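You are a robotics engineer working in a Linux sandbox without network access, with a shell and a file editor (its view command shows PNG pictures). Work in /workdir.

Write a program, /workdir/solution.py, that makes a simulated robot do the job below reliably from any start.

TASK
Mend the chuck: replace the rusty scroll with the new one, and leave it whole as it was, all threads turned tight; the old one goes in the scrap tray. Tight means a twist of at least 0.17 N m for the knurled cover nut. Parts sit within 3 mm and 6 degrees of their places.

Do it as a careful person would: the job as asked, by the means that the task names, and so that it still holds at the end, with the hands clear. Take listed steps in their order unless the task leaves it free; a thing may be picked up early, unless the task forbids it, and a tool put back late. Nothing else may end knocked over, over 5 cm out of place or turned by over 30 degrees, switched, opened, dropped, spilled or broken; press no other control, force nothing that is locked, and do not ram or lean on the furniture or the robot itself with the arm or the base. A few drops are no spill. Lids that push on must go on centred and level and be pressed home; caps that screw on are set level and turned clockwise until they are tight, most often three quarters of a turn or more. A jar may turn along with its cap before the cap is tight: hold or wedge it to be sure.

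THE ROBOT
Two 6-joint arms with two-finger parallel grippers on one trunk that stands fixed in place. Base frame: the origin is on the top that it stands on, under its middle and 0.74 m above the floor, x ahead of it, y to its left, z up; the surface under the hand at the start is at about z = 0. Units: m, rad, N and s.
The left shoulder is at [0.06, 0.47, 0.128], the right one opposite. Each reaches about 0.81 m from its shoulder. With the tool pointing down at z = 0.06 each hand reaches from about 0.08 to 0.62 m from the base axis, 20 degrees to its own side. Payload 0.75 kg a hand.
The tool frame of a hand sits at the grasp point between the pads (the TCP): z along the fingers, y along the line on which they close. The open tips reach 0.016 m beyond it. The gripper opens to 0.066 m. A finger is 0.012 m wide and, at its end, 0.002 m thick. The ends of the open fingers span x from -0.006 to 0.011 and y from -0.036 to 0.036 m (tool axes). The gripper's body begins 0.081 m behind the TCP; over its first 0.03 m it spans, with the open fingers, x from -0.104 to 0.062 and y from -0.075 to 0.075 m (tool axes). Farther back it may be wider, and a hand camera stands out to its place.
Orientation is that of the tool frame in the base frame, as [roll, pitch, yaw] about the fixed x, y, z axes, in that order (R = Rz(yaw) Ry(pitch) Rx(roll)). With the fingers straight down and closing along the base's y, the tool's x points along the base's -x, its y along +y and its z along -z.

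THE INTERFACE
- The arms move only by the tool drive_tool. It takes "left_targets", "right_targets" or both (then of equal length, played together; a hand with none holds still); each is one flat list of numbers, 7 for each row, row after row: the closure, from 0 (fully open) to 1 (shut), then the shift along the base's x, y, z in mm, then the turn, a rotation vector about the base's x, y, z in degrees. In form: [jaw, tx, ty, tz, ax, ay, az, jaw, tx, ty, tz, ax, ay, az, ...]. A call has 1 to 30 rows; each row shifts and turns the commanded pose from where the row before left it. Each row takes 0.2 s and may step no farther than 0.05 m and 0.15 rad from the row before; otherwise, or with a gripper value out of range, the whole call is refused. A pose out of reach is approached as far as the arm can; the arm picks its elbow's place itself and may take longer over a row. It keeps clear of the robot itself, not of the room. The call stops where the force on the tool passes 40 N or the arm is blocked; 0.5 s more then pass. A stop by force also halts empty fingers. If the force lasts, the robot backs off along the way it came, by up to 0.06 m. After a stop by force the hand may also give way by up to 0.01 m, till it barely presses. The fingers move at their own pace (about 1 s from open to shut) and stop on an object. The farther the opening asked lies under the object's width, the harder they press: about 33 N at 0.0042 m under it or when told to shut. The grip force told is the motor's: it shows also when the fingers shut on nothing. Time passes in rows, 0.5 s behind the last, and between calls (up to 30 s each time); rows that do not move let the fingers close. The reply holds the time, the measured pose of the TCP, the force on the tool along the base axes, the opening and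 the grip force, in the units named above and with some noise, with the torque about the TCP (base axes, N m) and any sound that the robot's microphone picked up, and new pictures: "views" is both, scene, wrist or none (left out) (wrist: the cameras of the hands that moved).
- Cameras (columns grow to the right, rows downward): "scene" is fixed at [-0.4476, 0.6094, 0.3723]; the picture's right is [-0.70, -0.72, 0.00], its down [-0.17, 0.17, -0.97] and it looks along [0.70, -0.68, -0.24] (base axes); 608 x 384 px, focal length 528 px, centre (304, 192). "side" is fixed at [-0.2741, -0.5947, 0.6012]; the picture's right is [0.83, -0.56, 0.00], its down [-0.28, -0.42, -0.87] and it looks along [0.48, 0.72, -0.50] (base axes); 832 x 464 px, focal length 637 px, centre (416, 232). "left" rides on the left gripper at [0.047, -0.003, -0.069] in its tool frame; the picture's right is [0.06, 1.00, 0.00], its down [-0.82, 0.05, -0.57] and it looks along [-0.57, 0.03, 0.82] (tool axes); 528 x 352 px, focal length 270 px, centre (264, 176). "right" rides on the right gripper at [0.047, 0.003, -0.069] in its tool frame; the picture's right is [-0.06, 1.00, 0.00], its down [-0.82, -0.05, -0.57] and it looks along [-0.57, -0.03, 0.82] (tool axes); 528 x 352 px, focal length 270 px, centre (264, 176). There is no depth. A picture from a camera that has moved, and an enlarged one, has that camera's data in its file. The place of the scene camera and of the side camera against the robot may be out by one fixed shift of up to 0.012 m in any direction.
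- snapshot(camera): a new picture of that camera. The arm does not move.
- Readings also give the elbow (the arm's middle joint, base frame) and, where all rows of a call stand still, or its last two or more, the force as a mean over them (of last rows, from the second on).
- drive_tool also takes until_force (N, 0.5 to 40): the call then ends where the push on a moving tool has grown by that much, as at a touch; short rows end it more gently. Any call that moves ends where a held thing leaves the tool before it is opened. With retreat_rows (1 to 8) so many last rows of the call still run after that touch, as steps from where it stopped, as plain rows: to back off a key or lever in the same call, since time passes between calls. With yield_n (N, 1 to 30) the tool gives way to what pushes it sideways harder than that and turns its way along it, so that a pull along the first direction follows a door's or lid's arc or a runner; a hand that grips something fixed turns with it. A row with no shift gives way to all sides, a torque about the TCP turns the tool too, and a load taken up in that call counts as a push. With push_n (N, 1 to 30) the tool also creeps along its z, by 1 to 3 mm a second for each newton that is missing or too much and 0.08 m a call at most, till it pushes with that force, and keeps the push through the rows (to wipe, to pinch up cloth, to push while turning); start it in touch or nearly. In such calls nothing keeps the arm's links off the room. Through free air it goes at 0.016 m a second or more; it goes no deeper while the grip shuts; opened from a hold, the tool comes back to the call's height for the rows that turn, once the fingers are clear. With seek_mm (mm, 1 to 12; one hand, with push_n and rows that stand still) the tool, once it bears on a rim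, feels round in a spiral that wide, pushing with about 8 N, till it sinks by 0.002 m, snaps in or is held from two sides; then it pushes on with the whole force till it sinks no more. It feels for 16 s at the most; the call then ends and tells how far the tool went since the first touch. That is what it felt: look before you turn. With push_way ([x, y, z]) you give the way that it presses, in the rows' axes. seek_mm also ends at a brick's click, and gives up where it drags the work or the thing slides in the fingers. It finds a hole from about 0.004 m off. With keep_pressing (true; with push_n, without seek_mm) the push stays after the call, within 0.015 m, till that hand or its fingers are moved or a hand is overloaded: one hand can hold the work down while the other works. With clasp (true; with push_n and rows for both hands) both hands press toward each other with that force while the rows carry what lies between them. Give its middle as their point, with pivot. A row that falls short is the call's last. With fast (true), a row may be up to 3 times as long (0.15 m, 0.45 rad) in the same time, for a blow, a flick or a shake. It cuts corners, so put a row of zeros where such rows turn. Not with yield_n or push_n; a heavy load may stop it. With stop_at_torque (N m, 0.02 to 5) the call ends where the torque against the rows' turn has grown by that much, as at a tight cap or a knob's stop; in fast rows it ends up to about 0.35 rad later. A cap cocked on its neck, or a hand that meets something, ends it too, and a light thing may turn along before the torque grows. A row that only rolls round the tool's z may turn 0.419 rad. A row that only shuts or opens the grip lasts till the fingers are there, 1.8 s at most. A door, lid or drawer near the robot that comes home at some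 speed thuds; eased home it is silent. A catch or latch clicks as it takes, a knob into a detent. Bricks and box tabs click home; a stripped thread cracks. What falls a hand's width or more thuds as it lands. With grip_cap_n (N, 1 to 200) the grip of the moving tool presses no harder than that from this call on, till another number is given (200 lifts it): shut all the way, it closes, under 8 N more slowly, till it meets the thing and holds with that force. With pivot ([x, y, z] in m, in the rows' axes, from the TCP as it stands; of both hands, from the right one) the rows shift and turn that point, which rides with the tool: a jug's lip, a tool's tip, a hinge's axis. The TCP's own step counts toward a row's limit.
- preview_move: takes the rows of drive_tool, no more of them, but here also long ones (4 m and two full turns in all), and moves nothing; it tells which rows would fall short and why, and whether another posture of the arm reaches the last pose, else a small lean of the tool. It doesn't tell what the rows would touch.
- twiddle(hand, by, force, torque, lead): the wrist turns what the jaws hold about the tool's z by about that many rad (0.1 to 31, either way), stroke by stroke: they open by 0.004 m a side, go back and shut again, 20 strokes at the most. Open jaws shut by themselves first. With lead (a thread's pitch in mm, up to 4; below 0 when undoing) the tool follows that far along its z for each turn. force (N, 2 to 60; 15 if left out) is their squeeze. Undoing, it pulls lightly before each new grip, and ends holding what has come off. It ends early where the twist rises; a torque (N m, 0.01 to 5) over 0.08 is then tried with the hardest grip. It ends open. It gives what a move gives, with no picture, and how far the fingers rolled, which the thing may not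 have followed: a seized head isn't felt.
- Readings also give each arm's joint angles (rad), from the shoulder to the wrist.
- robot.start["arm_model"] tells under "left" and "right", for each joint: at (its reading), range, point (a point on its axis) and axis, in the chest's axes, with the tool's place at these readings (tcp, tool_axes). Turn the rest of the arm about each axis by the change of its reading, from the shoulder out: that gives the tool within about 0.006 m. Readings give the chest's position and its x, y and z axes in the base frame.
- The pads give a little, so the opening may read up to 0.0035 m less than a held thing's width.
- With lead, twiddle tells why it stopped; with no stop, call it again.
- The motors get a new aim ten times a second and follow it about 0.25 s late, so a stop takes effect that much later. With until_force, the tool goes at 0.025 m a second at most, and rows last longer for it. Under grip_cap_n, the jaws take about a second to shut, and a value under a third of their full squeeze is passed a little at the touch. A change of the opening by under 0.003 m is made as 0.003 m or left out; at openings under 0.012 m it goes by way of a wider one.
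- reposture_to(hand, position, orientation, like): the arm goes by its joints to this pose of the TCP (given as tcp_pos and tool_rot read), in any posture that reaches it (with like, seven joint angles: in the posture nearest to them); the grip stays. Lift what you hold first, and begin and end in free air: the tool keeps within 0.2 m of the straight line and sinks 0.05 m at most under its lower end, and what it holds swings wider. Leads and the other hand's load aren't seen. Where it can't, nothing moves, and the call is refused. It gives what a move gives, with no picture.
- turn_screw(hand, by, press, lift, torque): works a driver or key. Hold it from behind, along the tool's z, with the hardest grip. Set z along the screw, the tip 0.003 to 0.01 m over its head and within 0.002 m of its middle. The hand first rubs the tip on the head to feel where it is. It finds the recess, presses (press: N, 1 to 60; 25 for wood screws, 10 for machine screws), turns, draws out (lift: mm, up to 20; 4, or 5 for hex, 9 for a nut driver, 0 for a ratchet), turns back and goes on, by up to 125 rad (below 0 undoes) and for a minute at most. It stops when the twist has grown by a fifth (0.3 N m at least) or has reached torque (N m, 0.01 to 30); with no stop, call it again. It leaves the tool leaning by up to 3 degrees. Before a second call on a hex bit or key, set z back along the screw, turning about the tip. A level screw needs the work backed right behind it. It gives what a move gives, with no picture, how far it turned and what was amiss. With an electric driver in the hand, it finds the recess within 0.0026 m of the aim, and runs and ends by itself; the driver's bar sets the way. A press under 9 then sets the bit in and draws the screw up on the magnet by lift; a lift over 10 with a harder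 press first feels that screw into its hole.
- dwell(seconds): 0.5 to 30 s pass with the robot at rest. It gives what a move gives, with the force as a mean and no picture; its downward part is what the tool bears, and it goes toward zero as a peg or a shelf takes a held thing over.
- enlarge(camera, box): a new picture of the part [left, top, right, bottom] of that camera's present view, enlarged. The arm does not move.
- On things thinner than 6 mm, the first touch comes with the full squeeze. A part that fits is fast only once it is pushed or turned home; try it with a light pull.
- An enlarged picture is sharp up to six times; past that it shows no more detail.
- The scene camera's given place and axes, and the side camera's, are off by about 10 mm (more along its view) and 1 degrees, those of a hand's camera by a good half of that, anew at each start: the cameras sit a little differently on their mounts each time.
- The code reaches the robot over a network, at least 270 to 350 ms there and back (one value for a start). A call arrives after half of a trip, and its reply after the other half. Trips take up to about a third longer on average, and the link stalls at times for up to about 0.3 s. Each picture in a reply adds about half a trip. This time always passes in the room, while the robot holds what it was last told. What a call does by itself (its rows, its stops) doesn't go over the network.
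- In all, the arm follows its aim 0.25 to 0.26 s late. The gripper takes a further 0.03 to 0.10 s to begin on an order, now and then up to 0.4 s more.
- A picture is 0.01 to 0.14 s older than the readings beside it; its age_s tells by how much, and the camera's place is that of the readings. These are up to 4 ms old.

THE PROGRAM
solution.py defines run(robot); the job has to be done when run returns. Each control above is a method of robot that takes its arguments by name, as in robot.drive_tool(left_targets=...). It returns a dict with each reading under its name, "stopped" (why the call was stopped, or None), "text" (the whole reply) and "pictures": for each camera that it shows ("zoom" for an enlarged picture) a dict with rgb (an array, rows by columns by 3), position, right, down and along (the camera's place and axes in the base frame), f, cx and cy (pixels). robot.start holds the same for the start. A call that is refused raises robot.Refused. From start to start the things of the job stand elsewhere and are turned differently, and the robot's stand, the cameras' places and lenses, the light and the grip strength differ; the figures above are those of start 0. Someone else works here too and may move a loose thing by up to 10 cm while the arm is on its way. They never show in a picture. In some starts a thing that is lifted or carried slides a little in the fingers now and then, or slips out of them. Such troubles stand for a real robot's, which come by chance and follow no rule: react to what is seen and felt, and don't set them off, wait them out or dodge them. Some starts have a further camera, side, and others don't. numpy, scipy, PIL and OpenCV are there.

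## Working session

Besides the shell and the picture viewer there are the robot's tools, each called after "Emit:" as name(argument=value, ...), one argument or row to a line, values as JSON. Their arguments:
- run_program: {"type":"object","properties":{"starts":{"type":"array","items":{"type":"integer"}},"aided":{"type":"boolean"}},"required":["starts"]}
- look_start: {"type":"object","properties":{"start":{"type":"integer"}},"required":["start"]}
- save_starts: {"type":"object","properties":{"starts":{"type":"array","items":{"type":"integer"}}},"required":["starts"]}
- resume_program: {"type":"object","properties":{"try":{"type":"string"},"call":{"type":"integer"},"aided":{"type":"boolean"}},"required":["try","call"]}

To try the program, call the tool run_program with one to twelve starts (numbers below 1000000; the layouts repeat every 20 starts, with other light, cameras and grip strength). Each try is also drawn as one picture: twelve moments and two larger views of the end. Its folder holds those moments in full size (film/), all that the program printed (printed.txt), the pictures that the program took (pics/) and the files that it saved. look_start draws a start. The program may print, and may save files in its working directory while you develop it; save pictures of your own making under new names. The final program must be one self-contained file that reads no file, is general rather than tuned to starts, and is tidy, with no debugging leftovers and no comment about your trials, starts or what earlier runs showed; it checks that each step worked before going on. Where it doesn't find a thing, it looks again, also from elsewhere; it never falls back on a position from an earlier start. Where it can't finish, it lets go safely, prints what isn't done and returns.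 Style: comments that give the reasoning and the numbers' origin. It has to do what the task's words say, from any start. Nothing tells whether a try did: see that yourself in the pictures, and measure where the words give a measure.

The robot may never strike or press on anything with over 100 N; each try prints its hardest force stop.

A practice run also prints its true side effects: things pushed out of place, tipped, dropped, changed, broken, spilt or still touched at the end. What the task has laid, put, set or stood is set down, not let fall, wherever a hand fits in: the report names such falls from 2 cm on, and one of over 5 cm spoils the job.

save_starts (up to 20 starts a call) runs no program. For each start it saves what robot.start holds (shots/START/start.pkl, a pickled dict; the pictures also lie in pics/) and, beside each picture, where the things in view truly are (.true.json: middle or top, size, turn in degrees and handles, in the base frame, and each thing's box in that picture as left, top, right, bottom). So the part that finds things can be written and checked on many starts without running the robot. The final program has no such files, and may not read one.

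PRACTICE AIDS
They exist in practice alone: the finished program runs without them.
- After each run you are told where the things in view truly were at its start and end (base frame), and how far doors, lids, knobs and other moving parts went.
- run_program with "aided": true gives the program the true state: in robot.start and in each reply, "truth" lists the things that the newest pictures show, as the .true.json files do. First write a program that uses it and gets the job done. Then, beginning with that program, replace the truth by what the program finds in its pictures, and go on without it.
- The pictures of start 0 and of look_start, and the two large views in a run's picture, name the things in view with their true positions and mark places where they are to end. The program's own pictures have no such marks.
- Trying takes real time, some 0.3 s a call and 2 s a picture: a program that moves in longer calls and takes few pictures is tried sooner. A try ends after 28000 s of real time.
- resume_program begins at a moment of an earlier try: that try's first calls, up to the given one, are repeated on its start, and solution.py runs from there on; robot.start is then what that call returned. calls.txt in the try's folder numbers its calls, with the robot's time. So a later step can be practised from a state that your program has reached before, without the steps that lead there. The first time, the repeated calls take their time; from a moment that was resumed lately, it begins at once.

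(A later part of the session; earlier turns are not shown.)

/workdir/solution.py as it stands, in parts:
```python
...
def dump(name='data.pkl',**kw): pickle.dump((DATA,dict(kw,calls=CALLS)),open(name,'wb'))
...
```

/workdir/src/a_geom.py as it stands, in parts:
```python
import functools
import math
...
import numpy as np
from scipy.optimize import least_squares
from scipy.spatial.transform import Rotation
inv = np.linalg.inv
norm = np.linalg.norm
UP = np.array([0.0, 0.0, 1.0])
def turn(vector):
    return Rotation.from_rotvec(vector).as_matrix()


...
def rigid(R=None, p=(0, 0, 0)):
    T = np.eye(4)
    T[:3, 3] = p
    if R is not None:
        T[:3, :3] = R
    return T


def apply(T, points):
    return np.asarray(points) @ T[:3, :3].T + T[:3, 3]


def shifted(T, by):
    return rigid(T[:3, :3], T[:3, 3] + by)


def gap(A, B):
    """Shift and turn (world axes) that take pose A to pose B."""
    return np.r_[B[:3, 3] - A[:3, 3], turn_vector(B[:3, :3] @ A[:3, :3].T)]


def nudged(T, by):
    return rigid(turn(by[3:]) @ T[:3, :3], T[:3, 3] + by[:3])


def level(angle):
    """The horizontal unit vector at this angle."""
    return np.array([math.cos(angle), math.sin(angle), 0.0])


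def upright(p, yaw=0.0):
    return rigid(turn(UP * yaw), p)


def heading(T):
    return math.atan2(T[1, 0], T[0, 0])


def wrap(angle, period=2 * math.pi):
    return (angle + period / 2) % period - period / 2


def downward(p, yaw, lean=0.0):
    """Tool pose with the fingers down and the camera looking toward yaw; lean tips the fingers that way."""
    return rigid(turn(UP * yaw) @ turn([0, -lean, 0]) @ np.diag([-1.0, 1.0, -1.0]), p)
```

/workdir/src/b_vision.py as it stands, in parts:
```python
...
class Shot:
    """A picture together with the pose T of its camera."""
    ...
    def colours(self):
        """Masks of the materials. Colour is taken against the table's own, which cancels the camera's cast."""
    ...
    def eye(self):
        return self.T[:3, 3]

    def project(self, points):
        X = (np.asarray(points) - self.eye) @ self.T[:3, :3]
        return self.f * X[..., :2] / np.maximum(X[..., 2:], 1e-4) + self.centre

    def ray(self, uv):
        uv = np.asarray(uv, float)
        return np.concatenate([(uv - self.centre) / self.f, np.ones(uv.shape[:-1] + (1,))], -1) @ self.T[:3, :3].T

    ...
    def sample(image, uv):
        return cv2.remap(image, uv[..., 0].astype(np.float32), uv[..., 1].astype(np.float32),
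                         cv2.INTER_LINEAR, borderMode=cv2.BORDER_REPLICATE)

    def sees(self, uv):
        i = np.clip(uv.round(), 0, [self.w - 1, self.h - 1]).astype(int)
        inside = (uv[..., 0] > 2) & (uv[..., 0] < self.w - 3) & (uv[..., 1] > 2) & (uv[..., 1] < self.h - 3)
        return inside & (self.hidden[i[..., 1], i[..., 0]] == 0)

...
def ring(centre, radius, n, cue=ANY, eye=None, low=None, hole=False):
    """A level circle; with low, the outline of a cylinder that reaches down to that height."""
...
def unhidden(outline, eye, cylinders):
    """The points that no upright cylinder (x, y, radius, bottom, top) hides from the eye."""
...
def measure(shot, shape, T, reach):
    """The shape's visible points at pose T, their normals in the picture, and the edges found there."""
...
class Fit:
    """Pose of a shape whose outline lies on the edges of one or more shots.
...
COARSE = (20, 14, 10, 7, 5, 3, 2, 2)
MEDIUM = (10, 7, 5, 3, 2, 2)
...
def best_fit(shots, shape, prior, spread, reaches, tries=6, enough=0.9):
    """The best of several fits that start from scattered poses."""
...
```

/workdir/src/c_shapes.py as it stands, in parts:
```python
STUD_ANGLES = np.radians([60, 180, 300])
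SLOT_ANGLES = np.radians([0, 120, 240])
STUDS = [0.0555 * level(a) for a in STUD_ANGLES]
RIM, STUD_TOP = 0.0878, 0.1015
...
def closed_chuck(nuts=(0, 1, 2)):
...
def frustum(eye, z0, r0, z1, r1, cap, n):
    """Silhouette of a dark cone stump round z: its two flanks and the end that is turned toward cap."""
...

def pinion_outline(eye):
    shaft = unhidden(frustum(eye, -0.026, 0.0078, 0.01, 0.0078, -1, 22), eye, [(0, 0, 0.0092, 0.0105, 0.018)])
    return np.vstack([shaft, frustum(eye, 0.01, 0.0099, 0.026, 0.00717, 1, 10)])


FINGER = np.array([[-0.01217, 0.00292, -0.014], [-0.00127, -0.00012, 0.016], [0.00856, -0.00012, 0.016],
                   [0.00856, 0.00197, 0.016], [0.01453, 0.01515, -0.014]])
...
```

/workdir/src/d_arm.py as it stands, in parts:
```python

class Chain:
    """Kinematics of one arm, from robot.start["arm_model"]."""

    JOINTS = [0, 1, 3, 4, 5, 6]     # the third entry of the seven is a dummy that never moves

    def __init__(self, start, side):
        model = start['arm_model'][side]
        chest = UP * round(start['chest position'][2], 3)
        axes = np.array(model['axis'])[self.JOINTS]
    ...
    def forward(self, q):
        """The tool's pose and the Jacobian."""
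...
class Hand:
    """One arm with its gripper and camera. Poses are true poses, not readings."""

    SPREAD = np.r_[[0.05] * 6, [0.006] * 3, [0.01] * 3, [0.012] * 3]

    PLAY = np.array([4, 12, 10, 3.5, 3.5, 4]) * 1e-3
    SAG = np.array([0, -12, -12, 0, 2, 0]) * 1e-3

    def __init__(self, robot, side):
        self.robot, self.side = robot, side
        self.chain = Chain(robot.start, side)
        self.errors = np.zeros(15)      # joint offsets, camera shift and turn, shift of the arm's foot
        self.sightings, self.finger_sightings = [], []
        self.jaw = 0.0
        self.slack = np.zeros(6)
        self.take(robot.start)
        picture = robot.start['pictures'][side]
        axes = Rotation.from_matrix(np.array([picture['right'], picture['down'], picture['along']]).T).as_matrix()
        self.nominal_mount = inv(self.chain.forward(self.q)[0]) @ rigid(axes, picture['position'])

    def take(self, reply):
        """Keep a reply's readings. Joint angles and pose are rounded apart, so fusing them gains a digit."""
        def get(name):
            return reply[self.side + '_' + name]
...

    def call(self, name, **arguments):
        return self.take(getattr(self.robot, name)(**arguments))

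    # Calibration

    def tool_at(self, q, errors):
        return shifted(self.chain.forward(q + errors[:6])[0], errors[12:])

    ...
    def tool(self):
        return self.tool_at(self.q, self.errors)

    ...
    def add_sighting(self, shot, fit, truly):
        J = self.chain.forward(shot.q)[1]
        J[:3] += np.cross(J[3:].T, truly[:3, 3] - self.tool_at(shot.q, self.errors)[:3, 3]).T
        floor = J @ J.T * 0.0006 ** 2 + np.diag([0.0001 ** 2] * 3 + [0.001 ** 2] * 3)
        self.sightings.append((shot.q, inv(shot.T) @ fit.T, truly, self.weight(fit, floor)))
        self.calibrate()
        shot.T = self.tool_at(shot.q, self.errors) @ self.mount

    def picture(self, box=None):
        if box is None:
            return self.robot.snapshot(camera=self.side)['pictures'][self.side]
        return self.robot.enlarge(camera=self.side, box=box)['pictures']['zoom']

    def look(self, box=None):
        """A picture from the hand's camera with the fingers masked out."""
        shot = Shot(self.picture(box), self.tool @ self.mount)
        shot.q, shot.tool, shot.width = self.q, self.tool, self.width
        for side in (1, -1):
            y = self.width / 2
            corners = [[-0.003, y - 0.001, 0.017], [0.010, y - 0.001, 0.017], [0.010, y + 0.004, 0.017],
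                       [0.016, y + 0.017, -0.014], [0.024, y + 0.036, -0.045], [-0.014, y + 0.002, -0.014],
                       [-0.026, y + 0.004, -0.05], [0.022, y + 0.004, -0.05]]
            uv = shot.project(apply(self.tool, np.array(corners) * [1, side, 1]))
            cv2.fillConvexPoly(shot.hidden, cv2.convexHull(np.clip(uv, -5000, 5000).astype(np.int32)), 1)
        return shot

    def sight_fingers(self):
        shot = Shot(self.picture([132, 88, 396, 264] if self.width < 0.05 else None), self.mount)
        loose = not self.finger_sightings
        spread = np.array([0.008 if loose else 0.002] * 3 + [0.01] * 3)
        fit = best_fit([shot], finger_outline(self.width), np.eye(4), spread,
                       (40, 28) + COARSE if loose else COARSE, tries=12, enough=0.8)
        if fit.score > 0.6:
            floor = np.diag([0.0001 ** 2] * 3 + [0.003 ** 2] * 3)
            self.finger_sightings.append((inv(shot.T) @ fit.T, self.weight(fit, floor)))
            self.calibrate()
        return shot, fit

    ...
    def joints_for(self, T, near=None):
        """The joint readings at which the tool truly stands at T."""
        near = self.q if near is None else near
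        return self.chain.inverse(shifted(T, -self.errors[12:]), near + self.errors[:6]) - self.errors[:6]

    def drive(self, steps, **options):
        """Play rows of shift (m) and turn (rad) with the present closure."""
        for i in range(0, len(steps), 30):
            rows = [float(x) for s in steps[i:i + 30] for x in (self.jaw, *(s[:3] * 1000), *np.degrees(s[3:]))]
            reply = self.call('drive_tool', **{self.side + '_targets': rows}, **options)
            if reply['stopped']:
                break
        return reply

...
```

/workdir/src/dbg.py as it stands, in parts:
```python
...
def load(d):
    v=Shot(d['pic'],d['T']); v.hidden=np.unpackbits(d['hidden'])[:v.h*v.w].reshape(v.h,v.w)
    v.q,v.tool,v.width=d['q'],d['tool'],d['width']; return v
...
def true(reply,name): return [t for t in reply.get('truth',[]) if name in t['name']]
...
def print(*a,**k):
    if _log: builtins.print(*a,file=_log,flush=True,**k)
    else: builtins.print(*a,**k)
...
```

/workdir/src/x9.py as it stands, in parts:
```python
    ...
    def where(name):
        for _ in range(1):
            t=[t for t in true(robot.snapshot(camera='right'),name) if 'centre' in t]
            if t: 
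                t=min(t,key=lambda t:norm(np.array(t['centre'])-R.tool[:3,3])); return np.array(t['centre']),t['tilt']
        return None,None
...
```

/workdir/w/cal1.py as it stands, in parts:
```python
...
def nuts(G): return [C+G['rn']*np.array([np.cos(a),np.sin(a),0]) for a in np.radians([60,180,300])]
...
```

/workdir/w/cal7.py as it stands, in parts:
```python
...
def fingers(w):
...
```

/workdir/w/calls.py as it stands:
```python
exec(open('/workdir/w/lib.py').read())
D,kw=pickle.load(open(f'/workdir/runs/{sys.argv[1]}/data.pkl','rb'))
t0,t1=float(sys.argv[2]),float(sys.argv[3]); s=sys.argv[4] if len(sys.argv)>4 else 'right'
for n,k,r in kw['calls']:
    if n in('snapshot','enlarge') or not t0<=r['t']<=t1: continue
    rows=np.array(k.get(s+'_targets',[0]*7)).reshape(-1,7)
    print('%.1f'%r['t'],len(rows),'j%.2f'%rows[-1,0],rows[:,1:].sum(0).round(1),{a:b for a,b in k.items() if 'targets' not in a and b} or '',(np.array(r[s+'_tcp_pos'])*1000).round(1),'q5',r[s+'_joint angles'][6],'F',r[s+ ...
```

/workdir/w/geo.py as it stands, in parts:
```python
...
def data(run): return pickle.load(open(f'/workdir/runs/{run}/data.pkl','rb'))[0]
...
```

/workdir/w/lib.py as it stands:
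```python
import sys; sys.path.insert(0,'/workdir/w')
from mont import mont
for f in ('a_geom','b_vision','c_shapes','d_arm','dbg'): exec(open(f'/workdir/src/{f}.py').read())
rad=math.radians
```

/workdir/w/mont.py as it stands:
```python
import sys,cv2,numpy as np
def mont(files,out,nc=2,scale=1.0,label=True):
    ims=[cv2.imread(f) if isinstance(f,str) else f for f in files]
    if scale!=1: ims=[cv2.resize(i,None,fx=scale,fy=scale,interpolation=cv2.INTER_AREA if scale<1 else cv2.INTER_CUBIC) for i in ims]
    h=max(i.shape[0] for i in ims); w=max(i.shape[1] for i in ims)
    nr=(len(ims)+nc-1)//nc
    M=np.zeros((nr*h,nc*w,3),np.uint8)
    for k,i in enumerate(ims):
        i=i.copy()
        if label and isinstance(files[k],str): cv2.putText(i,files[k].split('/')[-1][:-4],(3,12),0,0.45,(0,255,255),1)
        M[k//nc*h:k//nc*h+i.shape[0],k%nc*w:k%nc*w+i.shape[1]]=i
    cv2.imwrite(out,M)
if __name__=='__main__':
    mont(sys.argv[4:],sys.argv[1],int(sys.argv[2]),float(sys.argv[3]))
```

```bash
cd /workdir && cut -c1-200 runs/026_start0/log.txt
```

```text
stroke 5.61 t1150.2 p [197.8  48.5 114.4]  F [ 1.8 -5.9  4. ] T [-0.12 -0.25  0.14] w 0.0226 32.4 
([0.198, 0.048, 0.105], -20.0, 0)
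   regrip [  0.    0.4 114.4] [ -9.2   5.1 113.2] [ -5.8   0.9 125.2] [ -0.9  -0.  114.5] [ -0.4  -0.5 114.4] [ 4.44 12.23  0.02]
stroke 5.60 t1168.3 p [198.3  47.2 113.8]  F [ 4.5 10.4  3.7] T [-0.12  0.13  0.14] w 0.0226 32.5 
([0.198, 0.048, 0.104], 19.0, 0)
   regrip [  0.5  -0.9 113.8] [  0.1   0.7 113.8] [ -0.6  -1.2 133.8] [  1.3   0.5 115.2] [  0.1   0.1 114.1] [-2.25 -5.8   0.13]
stroke 5.58 t1197.1 p [198.2  47.9 113.1]  F [0.5 3.7 2.3] T [-0.1   0.19  0.14] w 0.0226 32.7 
([0.198, 0.048, 0.103], 59.0, 0)
   regrip [  0.4  -0.1 113.1] [  0.7   0.5 113.3] [  5.5   1.7 132.5] [  0.1  -0.  115. ] [ -0.4  -0.6 111.9] [-1.36 -2.83  2.12]
stroke 5.59 t1216.4 p [198.1  47.  111. ]  F [3.1 7.9 5.7] T [-0.14  0.19  0.13] w 0.0226 33.3 
([0.198, 0.048, 0.102], 101.0, 0)
   regrip [  0.4  -1.1 111. ] [  0.8  -0.1 109.2] [  3.    2.  135.8] [ -0.3   0.  113.3] [ -0.4  -0.4 109.2] [0.75 3.47 3.4 ]
stroke 5.59 t1241.1 p [198.   47.9 108.8]  F [ 1.   4.8 -2.8] T [ 0.   -0.14  0.13] w 0.0226 33.4 
([0.198, 0.048, 0.102], 144.0, 0)
   regrip [  0.2  -0.2 108.8] [  0.5  -1.6 108.8] [  2.8   2.  131. ] [ -0.7   0.6 112.4] [  0.1   0.  112.1] [1.22 4.02 3.44]
stroke 5.58 t1259.5 p [198.1  48.1 111.2]  F [ 4.4 11.4  3.9] T [-0.21  0.1   0.11] w 0.023 33.1 
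([0.198, 0.048, 0.101], -175.0, 0)
   regrip [  0.3   0.1 111.2] [ -0.    0.3 111.1] [  2.    1.7 129.4] [  0.2  -0.7 112.8] [ -0.2  -0.1 112.6] [ 0.02 -1.08  2.33]
CP near 798
[[ 38.9 -13.   10.    0.5   0.5  23.   -2.9 -10.2]
 [ 43.1 -17.    7.    0.5   0.4  23.   -4.2 -11.4]
 [ 46.8 -21.   10.    0.6   0.6  23.   -1.8 -10.1]
 [ 50.9 -25.    9.    0.6   0.5  23.   -3.3 -14.1]
 [ 55.  -29.   11.    0.6   0.5  23.   -3.5 -16.5]
 [ 59.1 -34.   13.    0.7   0.5  23.   -2.8  -8.9]
 [ 63.4 -38.    8.    0.6   0.5  23.   -2.6 -11.5]
 [ 67.6 -42.    6.    0.6   0.5  23.   -4.4 -17.1]
 [ 72.1 -46.    7.    0.6   0.5  23.   -3.8 -17. ]
 [ 76.2 -51.    7.    0.5   0.4  23.   -4.3 -17.3]
 [ 80.6 -55.   10.    0.5   0.4  23.   -3.6 -11.3]
 [ 84.6 -59.    9.    0.6   0.4  23.   -4.5 -18.3]
 [ 88.6 -63.   15.    0.4   0.4  23.   -5.  -18.3]
 [ 92.9 -67.   16.    0.4   0.4  23.   -2.3 -11.4]
 [ 96.7 -71.   25.    0.3   0.3  23.   -4.1 -19.5]
 [101.  -75.   25.    0.2   0.4  23.   -3.9 -17.6]
 [105.  -78.   25.    0.1   0.4  23.   -4.6 -19. ]
 [109.  -78.   24.   -0.3   1.   23.   -4.1 -18.7]
 [113.1 -78.   26.   -0.7   1.5  23.   -5.1 -22.2]
 [116.9 -79.   29.   -0.3   1.1  22.6  -6.1 -25.7]
 [121.1 -81.   37.   -0.2   1.   22.6  -5.1 -24.2]
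 [125.3 -82.   38.   -0.7   1.6  22.6  -4.6 -26.5]
 [129.6 -82.   29.   -1.2   2.3  22.6  -2.6 -15.4]
 [133.7 -82.   16.   -1.5   3.   22.6  -5.3 -25.8]
 [138.2 -82.   14.   -1.6   3.8  22.6  -3.2 -18.8]
 [142.5 -82.   19.   -1.9   4.7  22.6  -5.1 -24.4]]
   regrip [ -1.9   4.7 111.3] [ -4.5  12.5 110.5] [ -3.9   1.9 130.2] [  0.7  -0.5 113.2] [  0.4   0.5 112.7] [0.16 1.24 3.41]
[[  2.4 -82.   24.    0.4   0.2  22.6   0.2   1.3]
 [  5.3 -83.   26.    0.3   0.   22.6   0.4   2.6]
 [  8.1 -83.   32.    0.   -0.2  22.6   1.3   2.9]
 [ 10.8 -84.   40.   -0.1  -0.6  22.6   0.6   3.3]
 [ 13.4 -85.   42.   -0.2  -0.7  22.6   1.6   2. ]
 [ 16.6 -85.   37.   -0.5  -1.1  22.6  -1.1  -1.4]
 [ 19.9 -86.   41.   -1.1  -1.5  23.    1.4   4.6]
 [ 23.2 -86.   15.   -1.7  -1.8  22.6  -0.4  -0.2]]
   regrip [ -1.7  -1.8 112.5] [ -1.3  -2.3 112.8] [  0.   -2.8 138.5] [ -0.4   0.3 109.4] [  0.4   0.1 109.1] [3.74 9.96 1.11]
[[ -1.9 -86.  -34.    0.4  -0.3  22.6  -4.2 -11.3]
 [ -4.5 -85.  -34.    0.1  -0.6  22.6  -2.3  -6. ]
 [ -7.6 -85.  -28.    0.1  -1.   22.6  -4.1  -9.9]
 [-10.5 -84.  -29.    0.1  -1.1  22.6  -3.1  -7.4]
 [-13.1 -84.  -40.    0.   -1.4  22.6  -4.   -9.5]
 [-16.2 -84.  -34.    0.2  -1.8  22.6  -4.5 -11.7]
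 [-19.1 -82.  -32.    0.2  -1.9  22.6  -4.2 -11.1]
 [-21.9 -79.  -34.    0.4  -1.8  22.6  -4.3 -12.5]
 [-25.1 -76.  -29.    0.5  -1.9  22.6  -2.3  -4. ]
 [-28.2 -73.  -24.    0.8  -1.9  22.6  -3.3  -8.1]
 [-31.7 -70.  -11.    0.8  -1.9  22.6  -0.8  -2.2]
 [-34.6 -67.  -12.    1.   -2.1  22.6  -3.   -7.3]
 [-37.6 -64.  -15.    1.1  -1.9  22.6  -5.  -12.2]
 [-40.6 -61.  -13.    1.2  -1.8  22.6   0.9   2.5]
 [-43.6 -58.  -18.    1.4  -1.8  22.6  -4.8 -13. ]
 [-46.9 -55.  -10.    1.5  -1.8  22.6  -4.1  -9.3]]
```

```bash
cd /workdir && python3 w/calls.py 026_start0 1259 1325 | cut -c1-170; python3 - <<'EOF'
import pickle
D,kw=pickle.load(open('/workdir/runs/026_start0/data.pkl','rb'))
print([r for n,k,r in kw['calls'] if n=='drive_tool'][-20])
EOF
```

```text
1259.5 16 j1.00 [  -2.1    1.3    5.2  -22.6   10.7 -319.2] {'fast': True, 'stop_at_torque': 0.12} [198.9  40.1 115.5] q5 2.791 F [4.4, 11.4, 3.9] Tz 0.11 w 0.023 33.1  
1261.4 2 j0.36 [0. 0. 0. 0. 0. 0.]  [198.5  40.3 115.5] q5 2.796 F [2.0, 7.5, 1.4] Tz 0.1 w 0.0417 0.1  
1262.8 2 j0.36 [ 0.3  0.4 27.6  0.2 -0.7  0.4]  [200.5  39.6 139.2] q5 2.801 F [3.5, 11.6, 0.8] Tz 0.04 w 0.0417 0.0  
1266.8 16 j0.36 [  1.4  -0.4  -3.8  23.9 -10.3 319.9] {'fast': True} [200.5  41.6 133.5] q5 -2.791 F [2.2, 7.7, -2.0] Tz -0.06 w 0.0417 0.1  
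1267.9 1 j0.36 [-2.1 -1.8  1.5  0.6  0.2 -0.1]  [199.9  40.2 135.3] q5 -2.793 F [4.6, 14.0, 2.4] Tz -0.07 w 0.0417 0.0  
1268.9 1 j0.36 [-1.3 -0.1 -8.2  0.   0.3 -0.4]  [198.7  39.8 127.5] q5 -2.793 F [4.0, 13.1, 1.5] Tz 0.02 w 0.0417 0.0  
1269.9 1 j0.36 [ -0.1   0.7 -13.6  -0.8   0.3  -0.2]  [197.6  40.3 124.3] q5 -2.793 F [1.8, 4.8, 2.4] Tz 0.03 w 0.0417 0.0  
1271.0 1 j0.36 [ 1.  -0.3 -6.2 -0.3 -0.2 -0.2]  [197.6  39.9 118.3] q5 -2.793 F [1.4, 4.3, 1.7] Tz -0.02 w 0.0417 0.0  
1272.0 1 j0.36 [ 0.9  0.2 -4.  -0.2 -0.2 -0.2]  [198.7  39.3 116.9] q5 -2.786 F [-3.1, -7.0, -0.4] Tz 0.04 w 0.0417 0.0  
1273.6 2 j1.00 [0. 0. 0. 0. 0. 0.]  [198.3  39.7 116.8] q5 -2.786 F [-0.3, 1.1, 3.6] Tz 0.03 w 0.023 32.9  
1280.1 28 j1.00 [  -1.6    0.5    7.2  -13.6    6.1 -194.1]  [199.   40.3 116.5] q5 0.613 F [-2.8, -7.1, -6.1] Tz 0.08 w 0.023 33.2  
1281.3 2 j1.00 [ 0.8  1.1 -2.  -0.5  0.  -4. ]  [199.   40.4 116.6] q5 0.679 F [-2.9, -10.2, -5.2] Tz 0.1 w 0.023 33.0  
1283.0 2 j1.00 [ 0.3  1.3  0.  -0.2  0.1 -4. ]  [199.1  40.4 116.6] q5 0.752 F [-4.2, -11.4, -6.4] Tz 0.07 w 0.023 32.8  
1284.7 2 j1.00 [ 0.1  0.   0.  -0.4  0.1 -4. ]  [199.1  40.4 116.6] q5 0.817 F [-1.8, -10.1, -4.4] Tz 0.1 w 0.023 32.5  
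1286.4 2 j1.00 [ 0.3  1.   0.  -0.3  0.1 -4. ]  [199.1  40.4 116.7] q5 0.888 F [-3.3, -14.1, -3.8] Tz 0.09 w 0.023 33.2  
1288.2 2 j1.00 [ 0.4  1.2 -1.2 -0.4  0.  -4. ]  [199.1  40.4 116.7] q5 0.96 F [-3.5, -16.5, -3.9] Tz 0.11 w 0.023 32.9  
1289.9 2 j1.00 [ 0.   0.   0.  -0.4  0.1 -4.1]  [199.1  40.4 116.7] q5 1.031 F [-2.8, -8.9, 1.4] Tz 0.13 w 0.023 32.9  
1291.7 2 j1.00 [ 0.1  0.   0.  -0.4  0.1 -4.1]  [199.1  40.4 116.7] q5 1.107 F [-2.6, -11.5, 1.0] Tz 0.08 w 0.023 32.9  
1293.4 2 j1.00 [ 0.2  0.7  0.  -0.4  0.  -4.3]  [199.1  40.4 116.6] q5 1.18 F [-4.4, -17.1, -3.2] Tz 0.06 w 0.023 33.0  
1295.1 2 j1.00 [ 0.   0.  -0.1 -0.4 -0.1 -4.1]  [199.1  40.3 116.6] q5 1.258 F [-3.8, -17.0, -1.6] Tz 0.07 w 0.023 32.4  
1296.8 2 j1.00 [-0.1 -0.1  0.  -0.4 -0.2 -4.2]  [199.   40.3 116.5] q5 1.33 F [-4.3, -17.3, -1.7] Tz 0.07 w 0.023 33.4  
1298.5 2 j1.00 [-0.1 -0.1 -0.2 -0.4 -0.1 -4.1]  [199.   40.2 116.4] q5 1.407 F [-3.6, -11.3, 0.9] Tz 0.1 w 0.023 33.0  
1300.2 2 j1.00 [-0.2  0.1 -0.1 -0.4 -0.2 -4.2]  [199.   40.2 116.3] q5 1.477 F [-4.5, -18.3, -1.4] Tz 0.09 w 0.023 33.1  
1302.0 2 j1.00 [-0.3  0.1  0.  -0.4 -0.2 -3.9]  [198.9  40.2 116.3] q5 1.546 F [-5.0, -18.3, -1.2] Tz 0.15 w 0.023 32.6  
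1303.7 2 j1.00 [-0.2 -0.1  0.  -0.4 -0.2 -3.9]  [198.9  40.1 116.2] q5 1.621 F [-2.3, -11.4, 0.7] Tz 0.16 w 0.023 33.5  
1305.5 2 j1.00 [-0.3  0.1  0.  -0.3 -0.2 -4.1]  [198.8  40.  116.1] q5 1.688 F [-4.1, -19.5, -3.4] Tz 0.25 w 0.023 32.4  
1307.2 2 j1.00 [-0.7  0.  -0.1 -0.4 -0.2 -3.8]  [198.7  40.  116. ] q5 1.763 F [-3.9, -17.6, -3.6] Tz 0.25 w 0.023 32.5  
1308.8 2 j1.00 [-0.3  0.8 -0.1 -0.3 -0.3 -4. ]  [198.6  40.1 116. ] q5 1.833 F [-4.6, -19.0, -2.6] Tz 0.25 w 0.023 33.4  
1310.6 2 j1.00 [-0.1  0.   0.  -0.3 -0.1 -4. ]  [198.3  40.8 115.7] q5 1.902 F [-4.1, -18.7, -3.6] Tz 0.24 w 0.023 33.0  
1312.3 2 j1.00 [-0.7  1.5 -0.5 -0.2 -0.3 -3.8]  [197.9  41.2 115.7] q5 1.974 F [-5.1, -22.2, -1.7] Tz 0.26 w 0.023 32.7  
1314.0 2 j1.00 [-0.2  1.3  0.  -0.1 -0.1 -4. ]  [198.3  40.8 115.6] q5 2.04 F [-6.1, -25.7, -1.0] Tz 0.29 w 0.0226 33.3  
1315.7 2 j1.00 [ 0.5  0.2 -0.1 -0.3 -0.3 -4. ]  [198.5  40.7 115.6] q5 2.114 F [-5.1, -24.2, -0.8] Tz 0.37 w 0.0226 32.2  
1317.4 2 j1.00 [ 0.2  0.6  0.  -0.2 -0.4 -4. ]  [198.   41.2 115.3] q5 2.187 F [-4.6, -26.5, -0.9] Tz 0.38 w 0.0226 32.5  
1319.1 2 j1.00 [-1.3  0.7 -0.3 -0.3 -0.4 -4. ]  [197.5  41.9 115.4] q5 2.262 F [-2.6, -15.4, 3.7] Tz 0.29 w 0.0226 33.2  
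1320.8 2 j1.00 [-0.4  1.3 -2.  -0.3 -0.4 -4.1]  [197.2  42.5 115.2] q5 2.334 F [-5.3, -25.8, 1.6] Tz 0.16 w 0.0226 32.9  
1322.5 2 j1.00 [-0.9  0.8 -0.2 -0.2 -0.4 -3.9]  [197.1  43.2 115.1] q5 2.412 F [-3.2, -18.8, 3.3] Tz 0.14 w 0.0226 32.9  
1324.2 2 j1.00 [-0.5  0.9 -0.1 -0.1 -0.4 -4.2]  [196.8  44.2 114.4] q5 2.487 F [-5.1, -24.4, 1.0] Tz 0.19 w 0.0226 33.1  
{'stopped': None, 't': 1358.3, 'left_tcp_pos': [0.2178, 0.3531, 0.2824], 'left_tool_rot': [-3.134, 0.007, -3.14], 'left_ft_force': [-0.3, 0.1, 0.5], 'left_torque': [0.0, 0.03, -0.04], 'left_gripper_width': 0.0659, 'left_gripper_force': 0.1, 'left_joint angles': [0.635, -0.524, 0.0, 1.878, 0.002, 1.778, 0.635], 'left_elbow': [-0.019, 0.5281, 0.4181], 'right_tcp_pos': [0.1994, 0.0402, 0.12], 'right_tool_rot': [3.062, -0.017, -1.876], 'right_ft_force': [1.2, 1.3, 3.0], 'right_torque': [-0.06, 0.06, 0.01], 'right_gripper_width': 0.0417, 'right_gripper_force': 0.1, 'right_joint angles': [1.274, 0.667, 0.0, 0.932, 0.08, 1.562, 0.007], 'right_elbow': [0.128, -0.2482, 0.3269], "right joints allow a turn about the tool's z of": [2.967, -2.967], 'chest position': [0.0001, 0.0002, 0.1281], 'chest axes': [[1.0, 0.0, 0.0], [0.0, 1.0, 0.0], [0.0, 0.0, 1.0]]}
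```

```bash
cd /workdir && python3 - <<'EOF'
exec(open('/workdir/w/lib.py').read())
import json,glob
for n in range(20):
    th={}
    for f in glob.glob(f'shots/{n}/pics/*.true.json'):
        for t in json.load(open(f))['things']: th[t['name']]=t
    s=pickle.load(open(f'shots/{n}/start.pkl','rb'))
    g=lambda k:(th[k]['centre'][:2],th[k]['yaw']) if k in th else None
    print(n,'chuck',g('green back cover')[0],'leaf',g('leaflet'),'new',(g('new scroll') or [0])[0],'R',np.round(s['right_tcp_pos'],2),'L',np.round(s['left_tcp_pos'],2))
p=pickle.load(open('shots/0/start.pkl','rb'))['pictures']['side']
v=Shot(p,rigid(np.array([p['right'],p['down'],p['along']]).T,p['position']))
for uv in ((330,300),(300,245),(250,160),(165,0),(145,0),(185,0)):
    d=v.ray(uv); print(uv,v.eye+d*(-v.eye[1]/d[1]))
EOF
```

```text
0 chuck [0.17, 0.0] leaf ([0.44, -0.061], -91.0) new [0.262, -0.243] R [ 0.27 -0.09  0.28] L [0.33 0.12 0.26]
1 chuck [0.17, 0.0] leaf ([0.476, 0.022], -77.0) new [0.202, -0.231] R [ 0.32 -0.14  0.26] L [0.31 0.17 0.28]
2 chuck [0.17, 0.0] leaf ([0.413, -0.043], -98.0) new [0.183, -0.228] R [ 0.33 -0.12  0.26] L [0.31 0.17 0.29]
3 chuck [0.17, 0.0] leaf ([0.428, 0.113], -96.0) new [0.22, -0.183] R [ 0.33 -0.13  0.26] L [0.3  0.19 0.31]
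4 chuck [0.17, -0.05] leaf ([0.459, -0.068], -80.0) new [0.233, -0.188] R [ 0.33 -0.25  0.26] L [0.33 0.12 0.26]
5 chuck [0.17, -0.1] leaf ([0.449, -0.125], -87.0) new [0.256, -0.43] R [ 0.26 -0.4   0.35] L [0.3  0.47 0.32]
6 chuck [0.17, -0.05] leaf ([0.457, -0.157], -109.0) new [0.197, -0.258] R [ 0.33 -0.26  0.26] L [0.34 0.09 0.26]
7 chuck [0.17, 0.0] leaf ([0.42, -0.051], -93.0) new [0.143, -0.202] R [ 0.32 -0.14  0.26] L [0.33 0.14 0.26]
8 chuck [0.17, -0.05] leaf ([0.46, 0.001], -82.0) new [0.258, -0.315] R [ 0.31 -0.28  0.29] L [0.29 0.03 0.26]
9 chuck [0.17, 0.0] leaf ([0.447, 0.054], -79.0) new [0.18, -0.218] R [ 0.32 -0.15  0.26] L [0.3  0.18 0.26]
10 chuck [0.17, 0.0] leaf ([0.472, 0.085], -102.0) new [0.214, -0.189] R [ 0.34 -0.09  0.26] L [0.31 0.17 0.29]
11 chuck [0.17, 0.0] leaf ([0.431, -0.059], -73.0) new [0.098, -0.245] R [ 0.32 -0.14  0.26] L [0.27 0.12 0.3 ]
12 chuck [0.12, -0.1] leaf ([0.351, -0.187], -96.0) new [0.16, -0.34] R [ 0.36 -0.43  0.32] L [0.3  0.47 0.32]
13 chuck [0.17, 0.0] leaf ([0.473, -0.019], -98.0) new [0.116, -0.3] R [ 0.33 -0.11  0.26] L [0.32 0.15 0.26]
14 chuck [0.17, 0.0] leaf ([0.418, -0.1], -82.0) new [0.091, -0.283] R [ 0.32 -0.14  0.26] L [0.33 0.14 0.26]
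15 chuck [0.17, -0.1] leaf ([0.434, -0.15], -89.0) new [0.244, -0.27] R [ 0.42 -0.42  0.26] L [0.4  0.47 0.25]
16 chuck [0.17, -0.05] leaf ([0.439, -0.027], -102.0) new [0.223, -0.261] R [ 0.32 -0.27  0.28] L [0.29 0.03 0.26]
17 chuck [0.17, -0.1] leaf ([0.447, -0.114], -93.0) new [0.094, -0.259] R [ 0.27 -0.32  0.36] L [0.3  0.47 0.32]
18 chuck [0.17, 0.0] leaf ([0.421, 0.057], -85.0) new [0.181, -0.22] R [ 0.34 -0.11  0.26] L [0.31 0.16 0.26]
19 chuck [0.17, 0.0] leaf ([0.468, 0.065], -76.0) new [0.175, -0.273] R [ 0.33 -0.13  0.26] L [0.32 0.14 0.26]
(330, 300) [-0.002   0.      0.1286]
(300, 245) [-0.0338  0.      0.2197]
(250, 160) [-0.0782  0.      0.3368]
(165, 0) [-0.1324  0.      0.499 ]
(145, 0) [-0.1486  0.      0.5006]
(185, 0) [-0.1156 -0.      0.4973]
```

```bash
cd /workdir && mkdir -p old && cp -r src old/src_v0 && mv src/x*.py old/ && python3 - <<'EOF'
s=open('src/d_arm.py').read()
s=s.replace('''class Chain:''','''class Slipped(Exception):
    """The part is not in the fingers where it should be."""


class GiveUp(Exception):
    """The job cannot go on."""


class Chain:''')
s=s.replace("SPREAD = np.r_[[0.05] * 6, [0.006] * 3, [0.01] * 3, [0.012] * 3]","SPREAD = np.r_[[0.05] * 6, [0.006] * 3, [0.01] * 3, 0.03, 0.03, 0.012]")
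s=s.replace('''        self.slack = np.zeros(6)
        self.take(robot.start)
''','''        self.slack = np.zeros(6)
        self.load, self.held = None, None       # the part in the fingers and its pose in the tool frame
        self.shoulder = self.chain.points[0] * [1, 1, 0]
        self.take(robot.start)
''')
s=s.replace('''    def call(self, name, **arguments):
        return self.take(getattr(self.robot, name)(**arguments))

''','')
i=s.index('    def look(self'); j=s.index('    def sight_fingers')
s=s[:i]+'''    def look(self, box=None):
        """A picture from the hand's camera with the fingers masked out."""
        shot = Shot(self.picture(box), self.tool @ self.mount)
        shot.q = self.q
        y = self.width / 2
        finger = np.array([[-0.003, y - 0.001, 0.017], [0.010, y - 0.001, 0.017], [0.010, y + 0.004, 0.017],
                           [0.016, y + 0.017, -0.014], [0.024, y + 0.036, -0.045], [-0.014, y + 0.002, -0.014],
                           [-0.026, y + 0.004, -0.05], [0.022, y + 0.004, -0.05]])
        for side in (1, -1):
            shot.hide(apply(self.tool, finger * [1, side, 1]))
        return shot

'''+s[j:]
s=s.replace('''            self.calibrate()
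        return shot, fit
''','''            self.calibrate()
''')
i=s.index('    def drive(self')
s=s[:i]+'''    def outward(self, p):
        """The direction from the shoulder to this point."""
        return math.atan2(*(p - self.shoulder)[1::-1])

    def reaches(self, T):
        waist = wrap(self.outward(T[:3, 3]) - self.outward(self.tool[:3, 3]) + self.q[0])
        q = np.array([waist, 0.2, 1.3, 0, 1.5, 0])
        q[5] = twist(self.tool_at(q, self.errors), T)
        q = self.joints_for(T, q)
        q[5] = wrap(q[5])
        low, high = self.chain.limits.T
        return (norm(gap(self.tool_at(q, self.errors), T)) < 1e-3 and q[2] > 0.4 and abs(q[3]) < 1
                and (q > low + 0.08).all() and (q < high - 0.08).all())

    def within_reach(self, T, pivot, most=0.6):
        """T, or T leant outward about the pivot by as little as brings it within reach; None if nothing does."""
        across = np.cross(level(self.outward(T[:3, 3])), UP)
        for lean in np.arange(0, most + 0.01, 0.05):
            R = turn(across * lean)
            leant = rigid(R, pivot - R @ pivot) @ T
            if self.reaches(leant):
                return leant
        return None

    def drive(self, steps, **options):
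        """Play rows of shift (m) and turn (rad) with the present closure; tell whether the call was stopped."""
        for i in range(0, len(steps), 30):
            rows = [float(x) for s in steps[i:i + 30] for x in (self.jaw, *(s[:3] * 1000), *np.degrees(s[3:]))]
            reply = self.take(self.robot.drive_tool(**{self.side + '_targets': rows}, **options))
            if reply['stopped']:
                self.slack = np.clip(-self.SAG, -self.PLAY, self.PLAY)
            if self.load and not self.holds(self.load):
                raise Slipped
            if reply['stopped']:
                return True
        return False

    def follow(self, path, rest=0, relax=False, **options):
        """Take the joints through these readings, making up for their dead band where they reverse."""
        q, slack = self.q, self.slack
        begin = aim = q + self.SAG + slack
        pose, rows, before = self.chain.forward(aim)[0], [], q
        longest = 0.42 if options.get('fast') else 0.145
        for after in path:
            step = after - before
            way = np.sign(step) * (abs(step) > 0.0011)
            taken = np.where(way != 0, way * np.maximum(way * slack, 0.4 * self.PLAY), 0 * slack if relax else slack)
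            aim = aim + step + taken - slack
            row = gap(pose, self.chain.forward(aim)[0])
            parts = math.ceil(max(norm(row[:3]) / 0.048, norm(row[3:]) / longest, 1e-6))
            row /= parts
            row[:3] = row[:3].round(4)
            for _ in range(parts):
                rows.append(row)
                pose = nudged(pose, row)
            slack, before = taken, after
        stopped = self.drive(rows + [np.zeros(6)] * rest, **options)
        if not stopped:
            self.slack = np.clip(self.slack + (aim - begin) - (self.q - q), -self.PLAY, self.PLAY)
        return stopped

    def path_to(self, targets, step=0.03):
        """Joint readings along straight lines through the true poses, the last joint kept within its range."""
        path, q, T = [], self.q, self.tool
        for target in targets:
            spin = twist(T, target)
            T = T @ upright([0, 0, 0], spin)
            way = gap(T, target)
            roll, change = q[5], self.joints_for(target, q + np.eye(6)[5] * spin)[5]
            change = np.clip(wrap(change), *self.chain.limits[5] * 0.99) - roll
            n = max(1, math.ceil(max(norm(way[:3]) / step, norm(way[3:]) / 0.11, abs(change) / 0.13)))
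            q = q + np.eye(6)[5] * spin
            for k in range(1, n + 1):
                q = self.joints_for(nudged(T, way * k / n), q)
                path.append(np.r_[q[:5], roll + change * k / n])
            q, T = path[-1], target
        return path

    def move(self, *targets, step=0.02, rest=0, **options):
        return self.follow(self.path_to(targets, step), rest, **options)

    def settle(self, T, sideways=0.0006, height=0.0015, tries=6):
        for _ in range(tries):
            miss = gap(self.tool, T)
            if norm(miss[:2]) < sideways and abs(miss[2]) < height and norm(miss[3:]) < 0.012:
                return True
            if self.move(T):
                break
        return False

    def descend(self, T):
        """Come down on T in ever shorter steps, each from the measured pose; False if something is in the way."""
        for above in (0.03, 0.02, 0.012, 0.006, 0.003, 0):
            if above == 0 or above < self.tool[2, 3] - T[2, 3]:
                if self.move(shifted(T, UP * above)) or self.force[2] > 16:
                    return False
        self.settle(T, 0.001, 0.002, 3)
        return norm(gap(self.tool, T)[:3]) < 0.004

    def touch(self, T, force=6):
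        """Go down toward T till something bears."""
        return self.move(T, step=0.002, until_force=force)

    def roll(self, angle, step=0.38, **options):
        """Turn the last joint alone; above 0 is clockwise seen from behind the hand."""
        n = max(1, math.ceil(abs(angle) / step))
        path = [self.q + np.eye(6)[5] * angle * k / n for k in range(1, n + 1)]
        return self.follow(path, fast=step > 0.14, **options)

    def set_jaws(self, width):
        if width > 0:
            self.load = None
        self.jaw = float(np.clip(1 - width / 0.066, 0, 1))
        self.drive([np.zeros(6)] * 2)

    def holds(self, part):
        return self.grip > 10 and abs(self.width - part.kind.width) < 0.004
'''
open('src/d_arm.py','w').write(s)

s=open('src/a_geom.py').read()
s=s.replace('''def wrap(''','''def twist(A, B):
    """How far pose B is turned from pose A about their z."""
    M = A[:3, :3].T @ B[:3, :3]
    return math.atan2(M[1, 0] - M[0, 1], M[0, 0] + M[1, 1])


def tilt(T):
    return math.acos(np.clip(T[2, 2], -1, 1))


def wrap(''')
s=s.replace('from scipy.optimize','from scipy import ndimage\nfrom scipy.optimize')
open('src/a_geom.py','w').write(s)

s=open('src/b_vision.py').read()
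s=s.replace('''    def sees(self, uv):''','''    def hide(self, points):
        """Mask out what the hull of these points covers."""
        uv = np.clip(self.project(points), -5000, 5000).astype(np.int32)
        cv2.fillConvexPoly(self.hidden, cv2.convexHull(uv), 1)

    def sees(self, uv):''')
open('src/b_vision.py','w').write(s)

s=open('src/c_shapes.py').read()
s=s.replace('''def pinion_outline(eye):
    shaft = unhidden(frustum(eye, -0.026, 0.0078, 0.01, 0.0078, -1, 22), eye, [(0, 0, 0.0092, 0.0105, 0.018)])
    return np.vstack([shaft, frustum(eye, 0.01, 0.0099, 0.026, 0.00717, 1, 10)])
''','''def pinion_outline(eye):
    """The pinion's frame has x along the shaft, toward the toothed head."""
    eye = eye[[1, 2, 0]]
    shaft = unhidden(frustum(eye, -0.026, 0.0078, 0.01, 0.0078, -1, 22), eye, [(0, 0, 0.0092, 0.0105, 0.018)])
    return np.vstack([shaft, frustum(eye, 0.01, 0.0099, 0.026, 0.00717, 1, 10)])[:, [2, 0, 1, 5, 3, 4, 6]]
''')
s+='''

@dataclasses.dataclass
class Kind:
    outline: object
    radius: float           # of its footprint
    bottom: float           # heights in its own frame
    top: float
    grip: tuple             # the TCP's place in its own frame
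    pad: float              # how far along the tool's x that place lies from the middle of the pads
    width: float            # the opening that is read while it is held
    opening: float          # of the fingers on their way to it
    clear: float            # how far over its seat it comes free of the chuck
    blob: tuple             # radii of a disc that it fills and of one that holds it
    rest: np.ndarray        # its pose when it lies on the table at the origin


SCROLL = Kind(scroll_outline, 0.048, 0, 0.031, (0, 0, 0.031), 0.003, 0.0495, 0.063, 0.0323, (0.042, 0.054), np.eye(4))
COVER = Kind(cover_outline, 0.063, 0, 0.024, (0, 0, 0.023), 0.003, 0.041, 0.06, 0.0135, (0.056, 0.07), np.eye(4))
NUT = Kind(nut_outline, 0.013, 0, 0.016, (0, 0, 0.02), 0, 0.0228, 0.042, 0.0035, (0.009, 0.018), np.eye(4))
PINION = Kind(pinion_outline, 0.028, -0.01, 0.01, (-0.0185, 0, 0.0095), 0.003, 0.0146, 0.036, 0.021, (0.007, 0.032),
              rigid(turn([0, -0.052, 0]), UP * 0.009))


class Part:
    def __init__(self, name, kind, colour, seat, pose=None):
        self.name, self.kind, self.colour, self.seat = name, kind, colour, seat
        self.pose = pose

    def lying(self, p, yaw):
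        return upright(p * [1, 1, 0], yaw) @ self.kind.rest

    def grasp(self, yaw):
        """The tool's pose in the part's frame."""
        T = downward(self.kind.grip, yaw)
        return shifted(T, -self.kind.pad * T[:3, 0])

    def hull(self):
        """Points round the part, in its own frame."""
        k = self.kind
        if k is PINION:
            return np.array([[x, y, z] for x in (-0.026, 0, 0.026) for y in (-0.01, 0.01) for z in (k.bottom, k.top)])
        foot = ring(UP * k.bottom, k.radius, 16)[:, :3]
        return np.vstack([foot, foot / 2, foot + UP * 0.009, ring(UP * k.top, k.width / 2, 12)[:, :3]])
'''
open('src/c_shapes.py','w').write(s)
s=open('src/a_geom.py').read().replace('import functools','import dataclasses\nimport functools'); open('src/a_geom.py','w').write(s)
EOF
cat > src/e_table.py <<'EOF'


class Table:
    """A map of the table: where bare wood was seen, and how high the rest may stand."""

    CELL = 0.004
    CORNER = np.array([-0.16, -0.88])

    def __init__(self):
        x, y = np.mgrid[:220, :380] * self.CELL
        self.cells = np.dstack([x + self.CORNER[0], y + self.CORNER[1], 0 * x])
        self.bare = np.zeros(x.shape, bool)

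    def flatten(self, shot, colour, height):
        """A colour's mask as it would lie on a level plane at this height, and the cells that the shot shows."""
        uv = shot.project(self.cells + UP * height)
        seen = shot.sees(uv) & self.disc(shot.eye, 1.6 * (shot.eye[2] - height))
        return (shot.sample(shot.colours[colour].astype(np.float32), uv) > 0.5) & seen, seen

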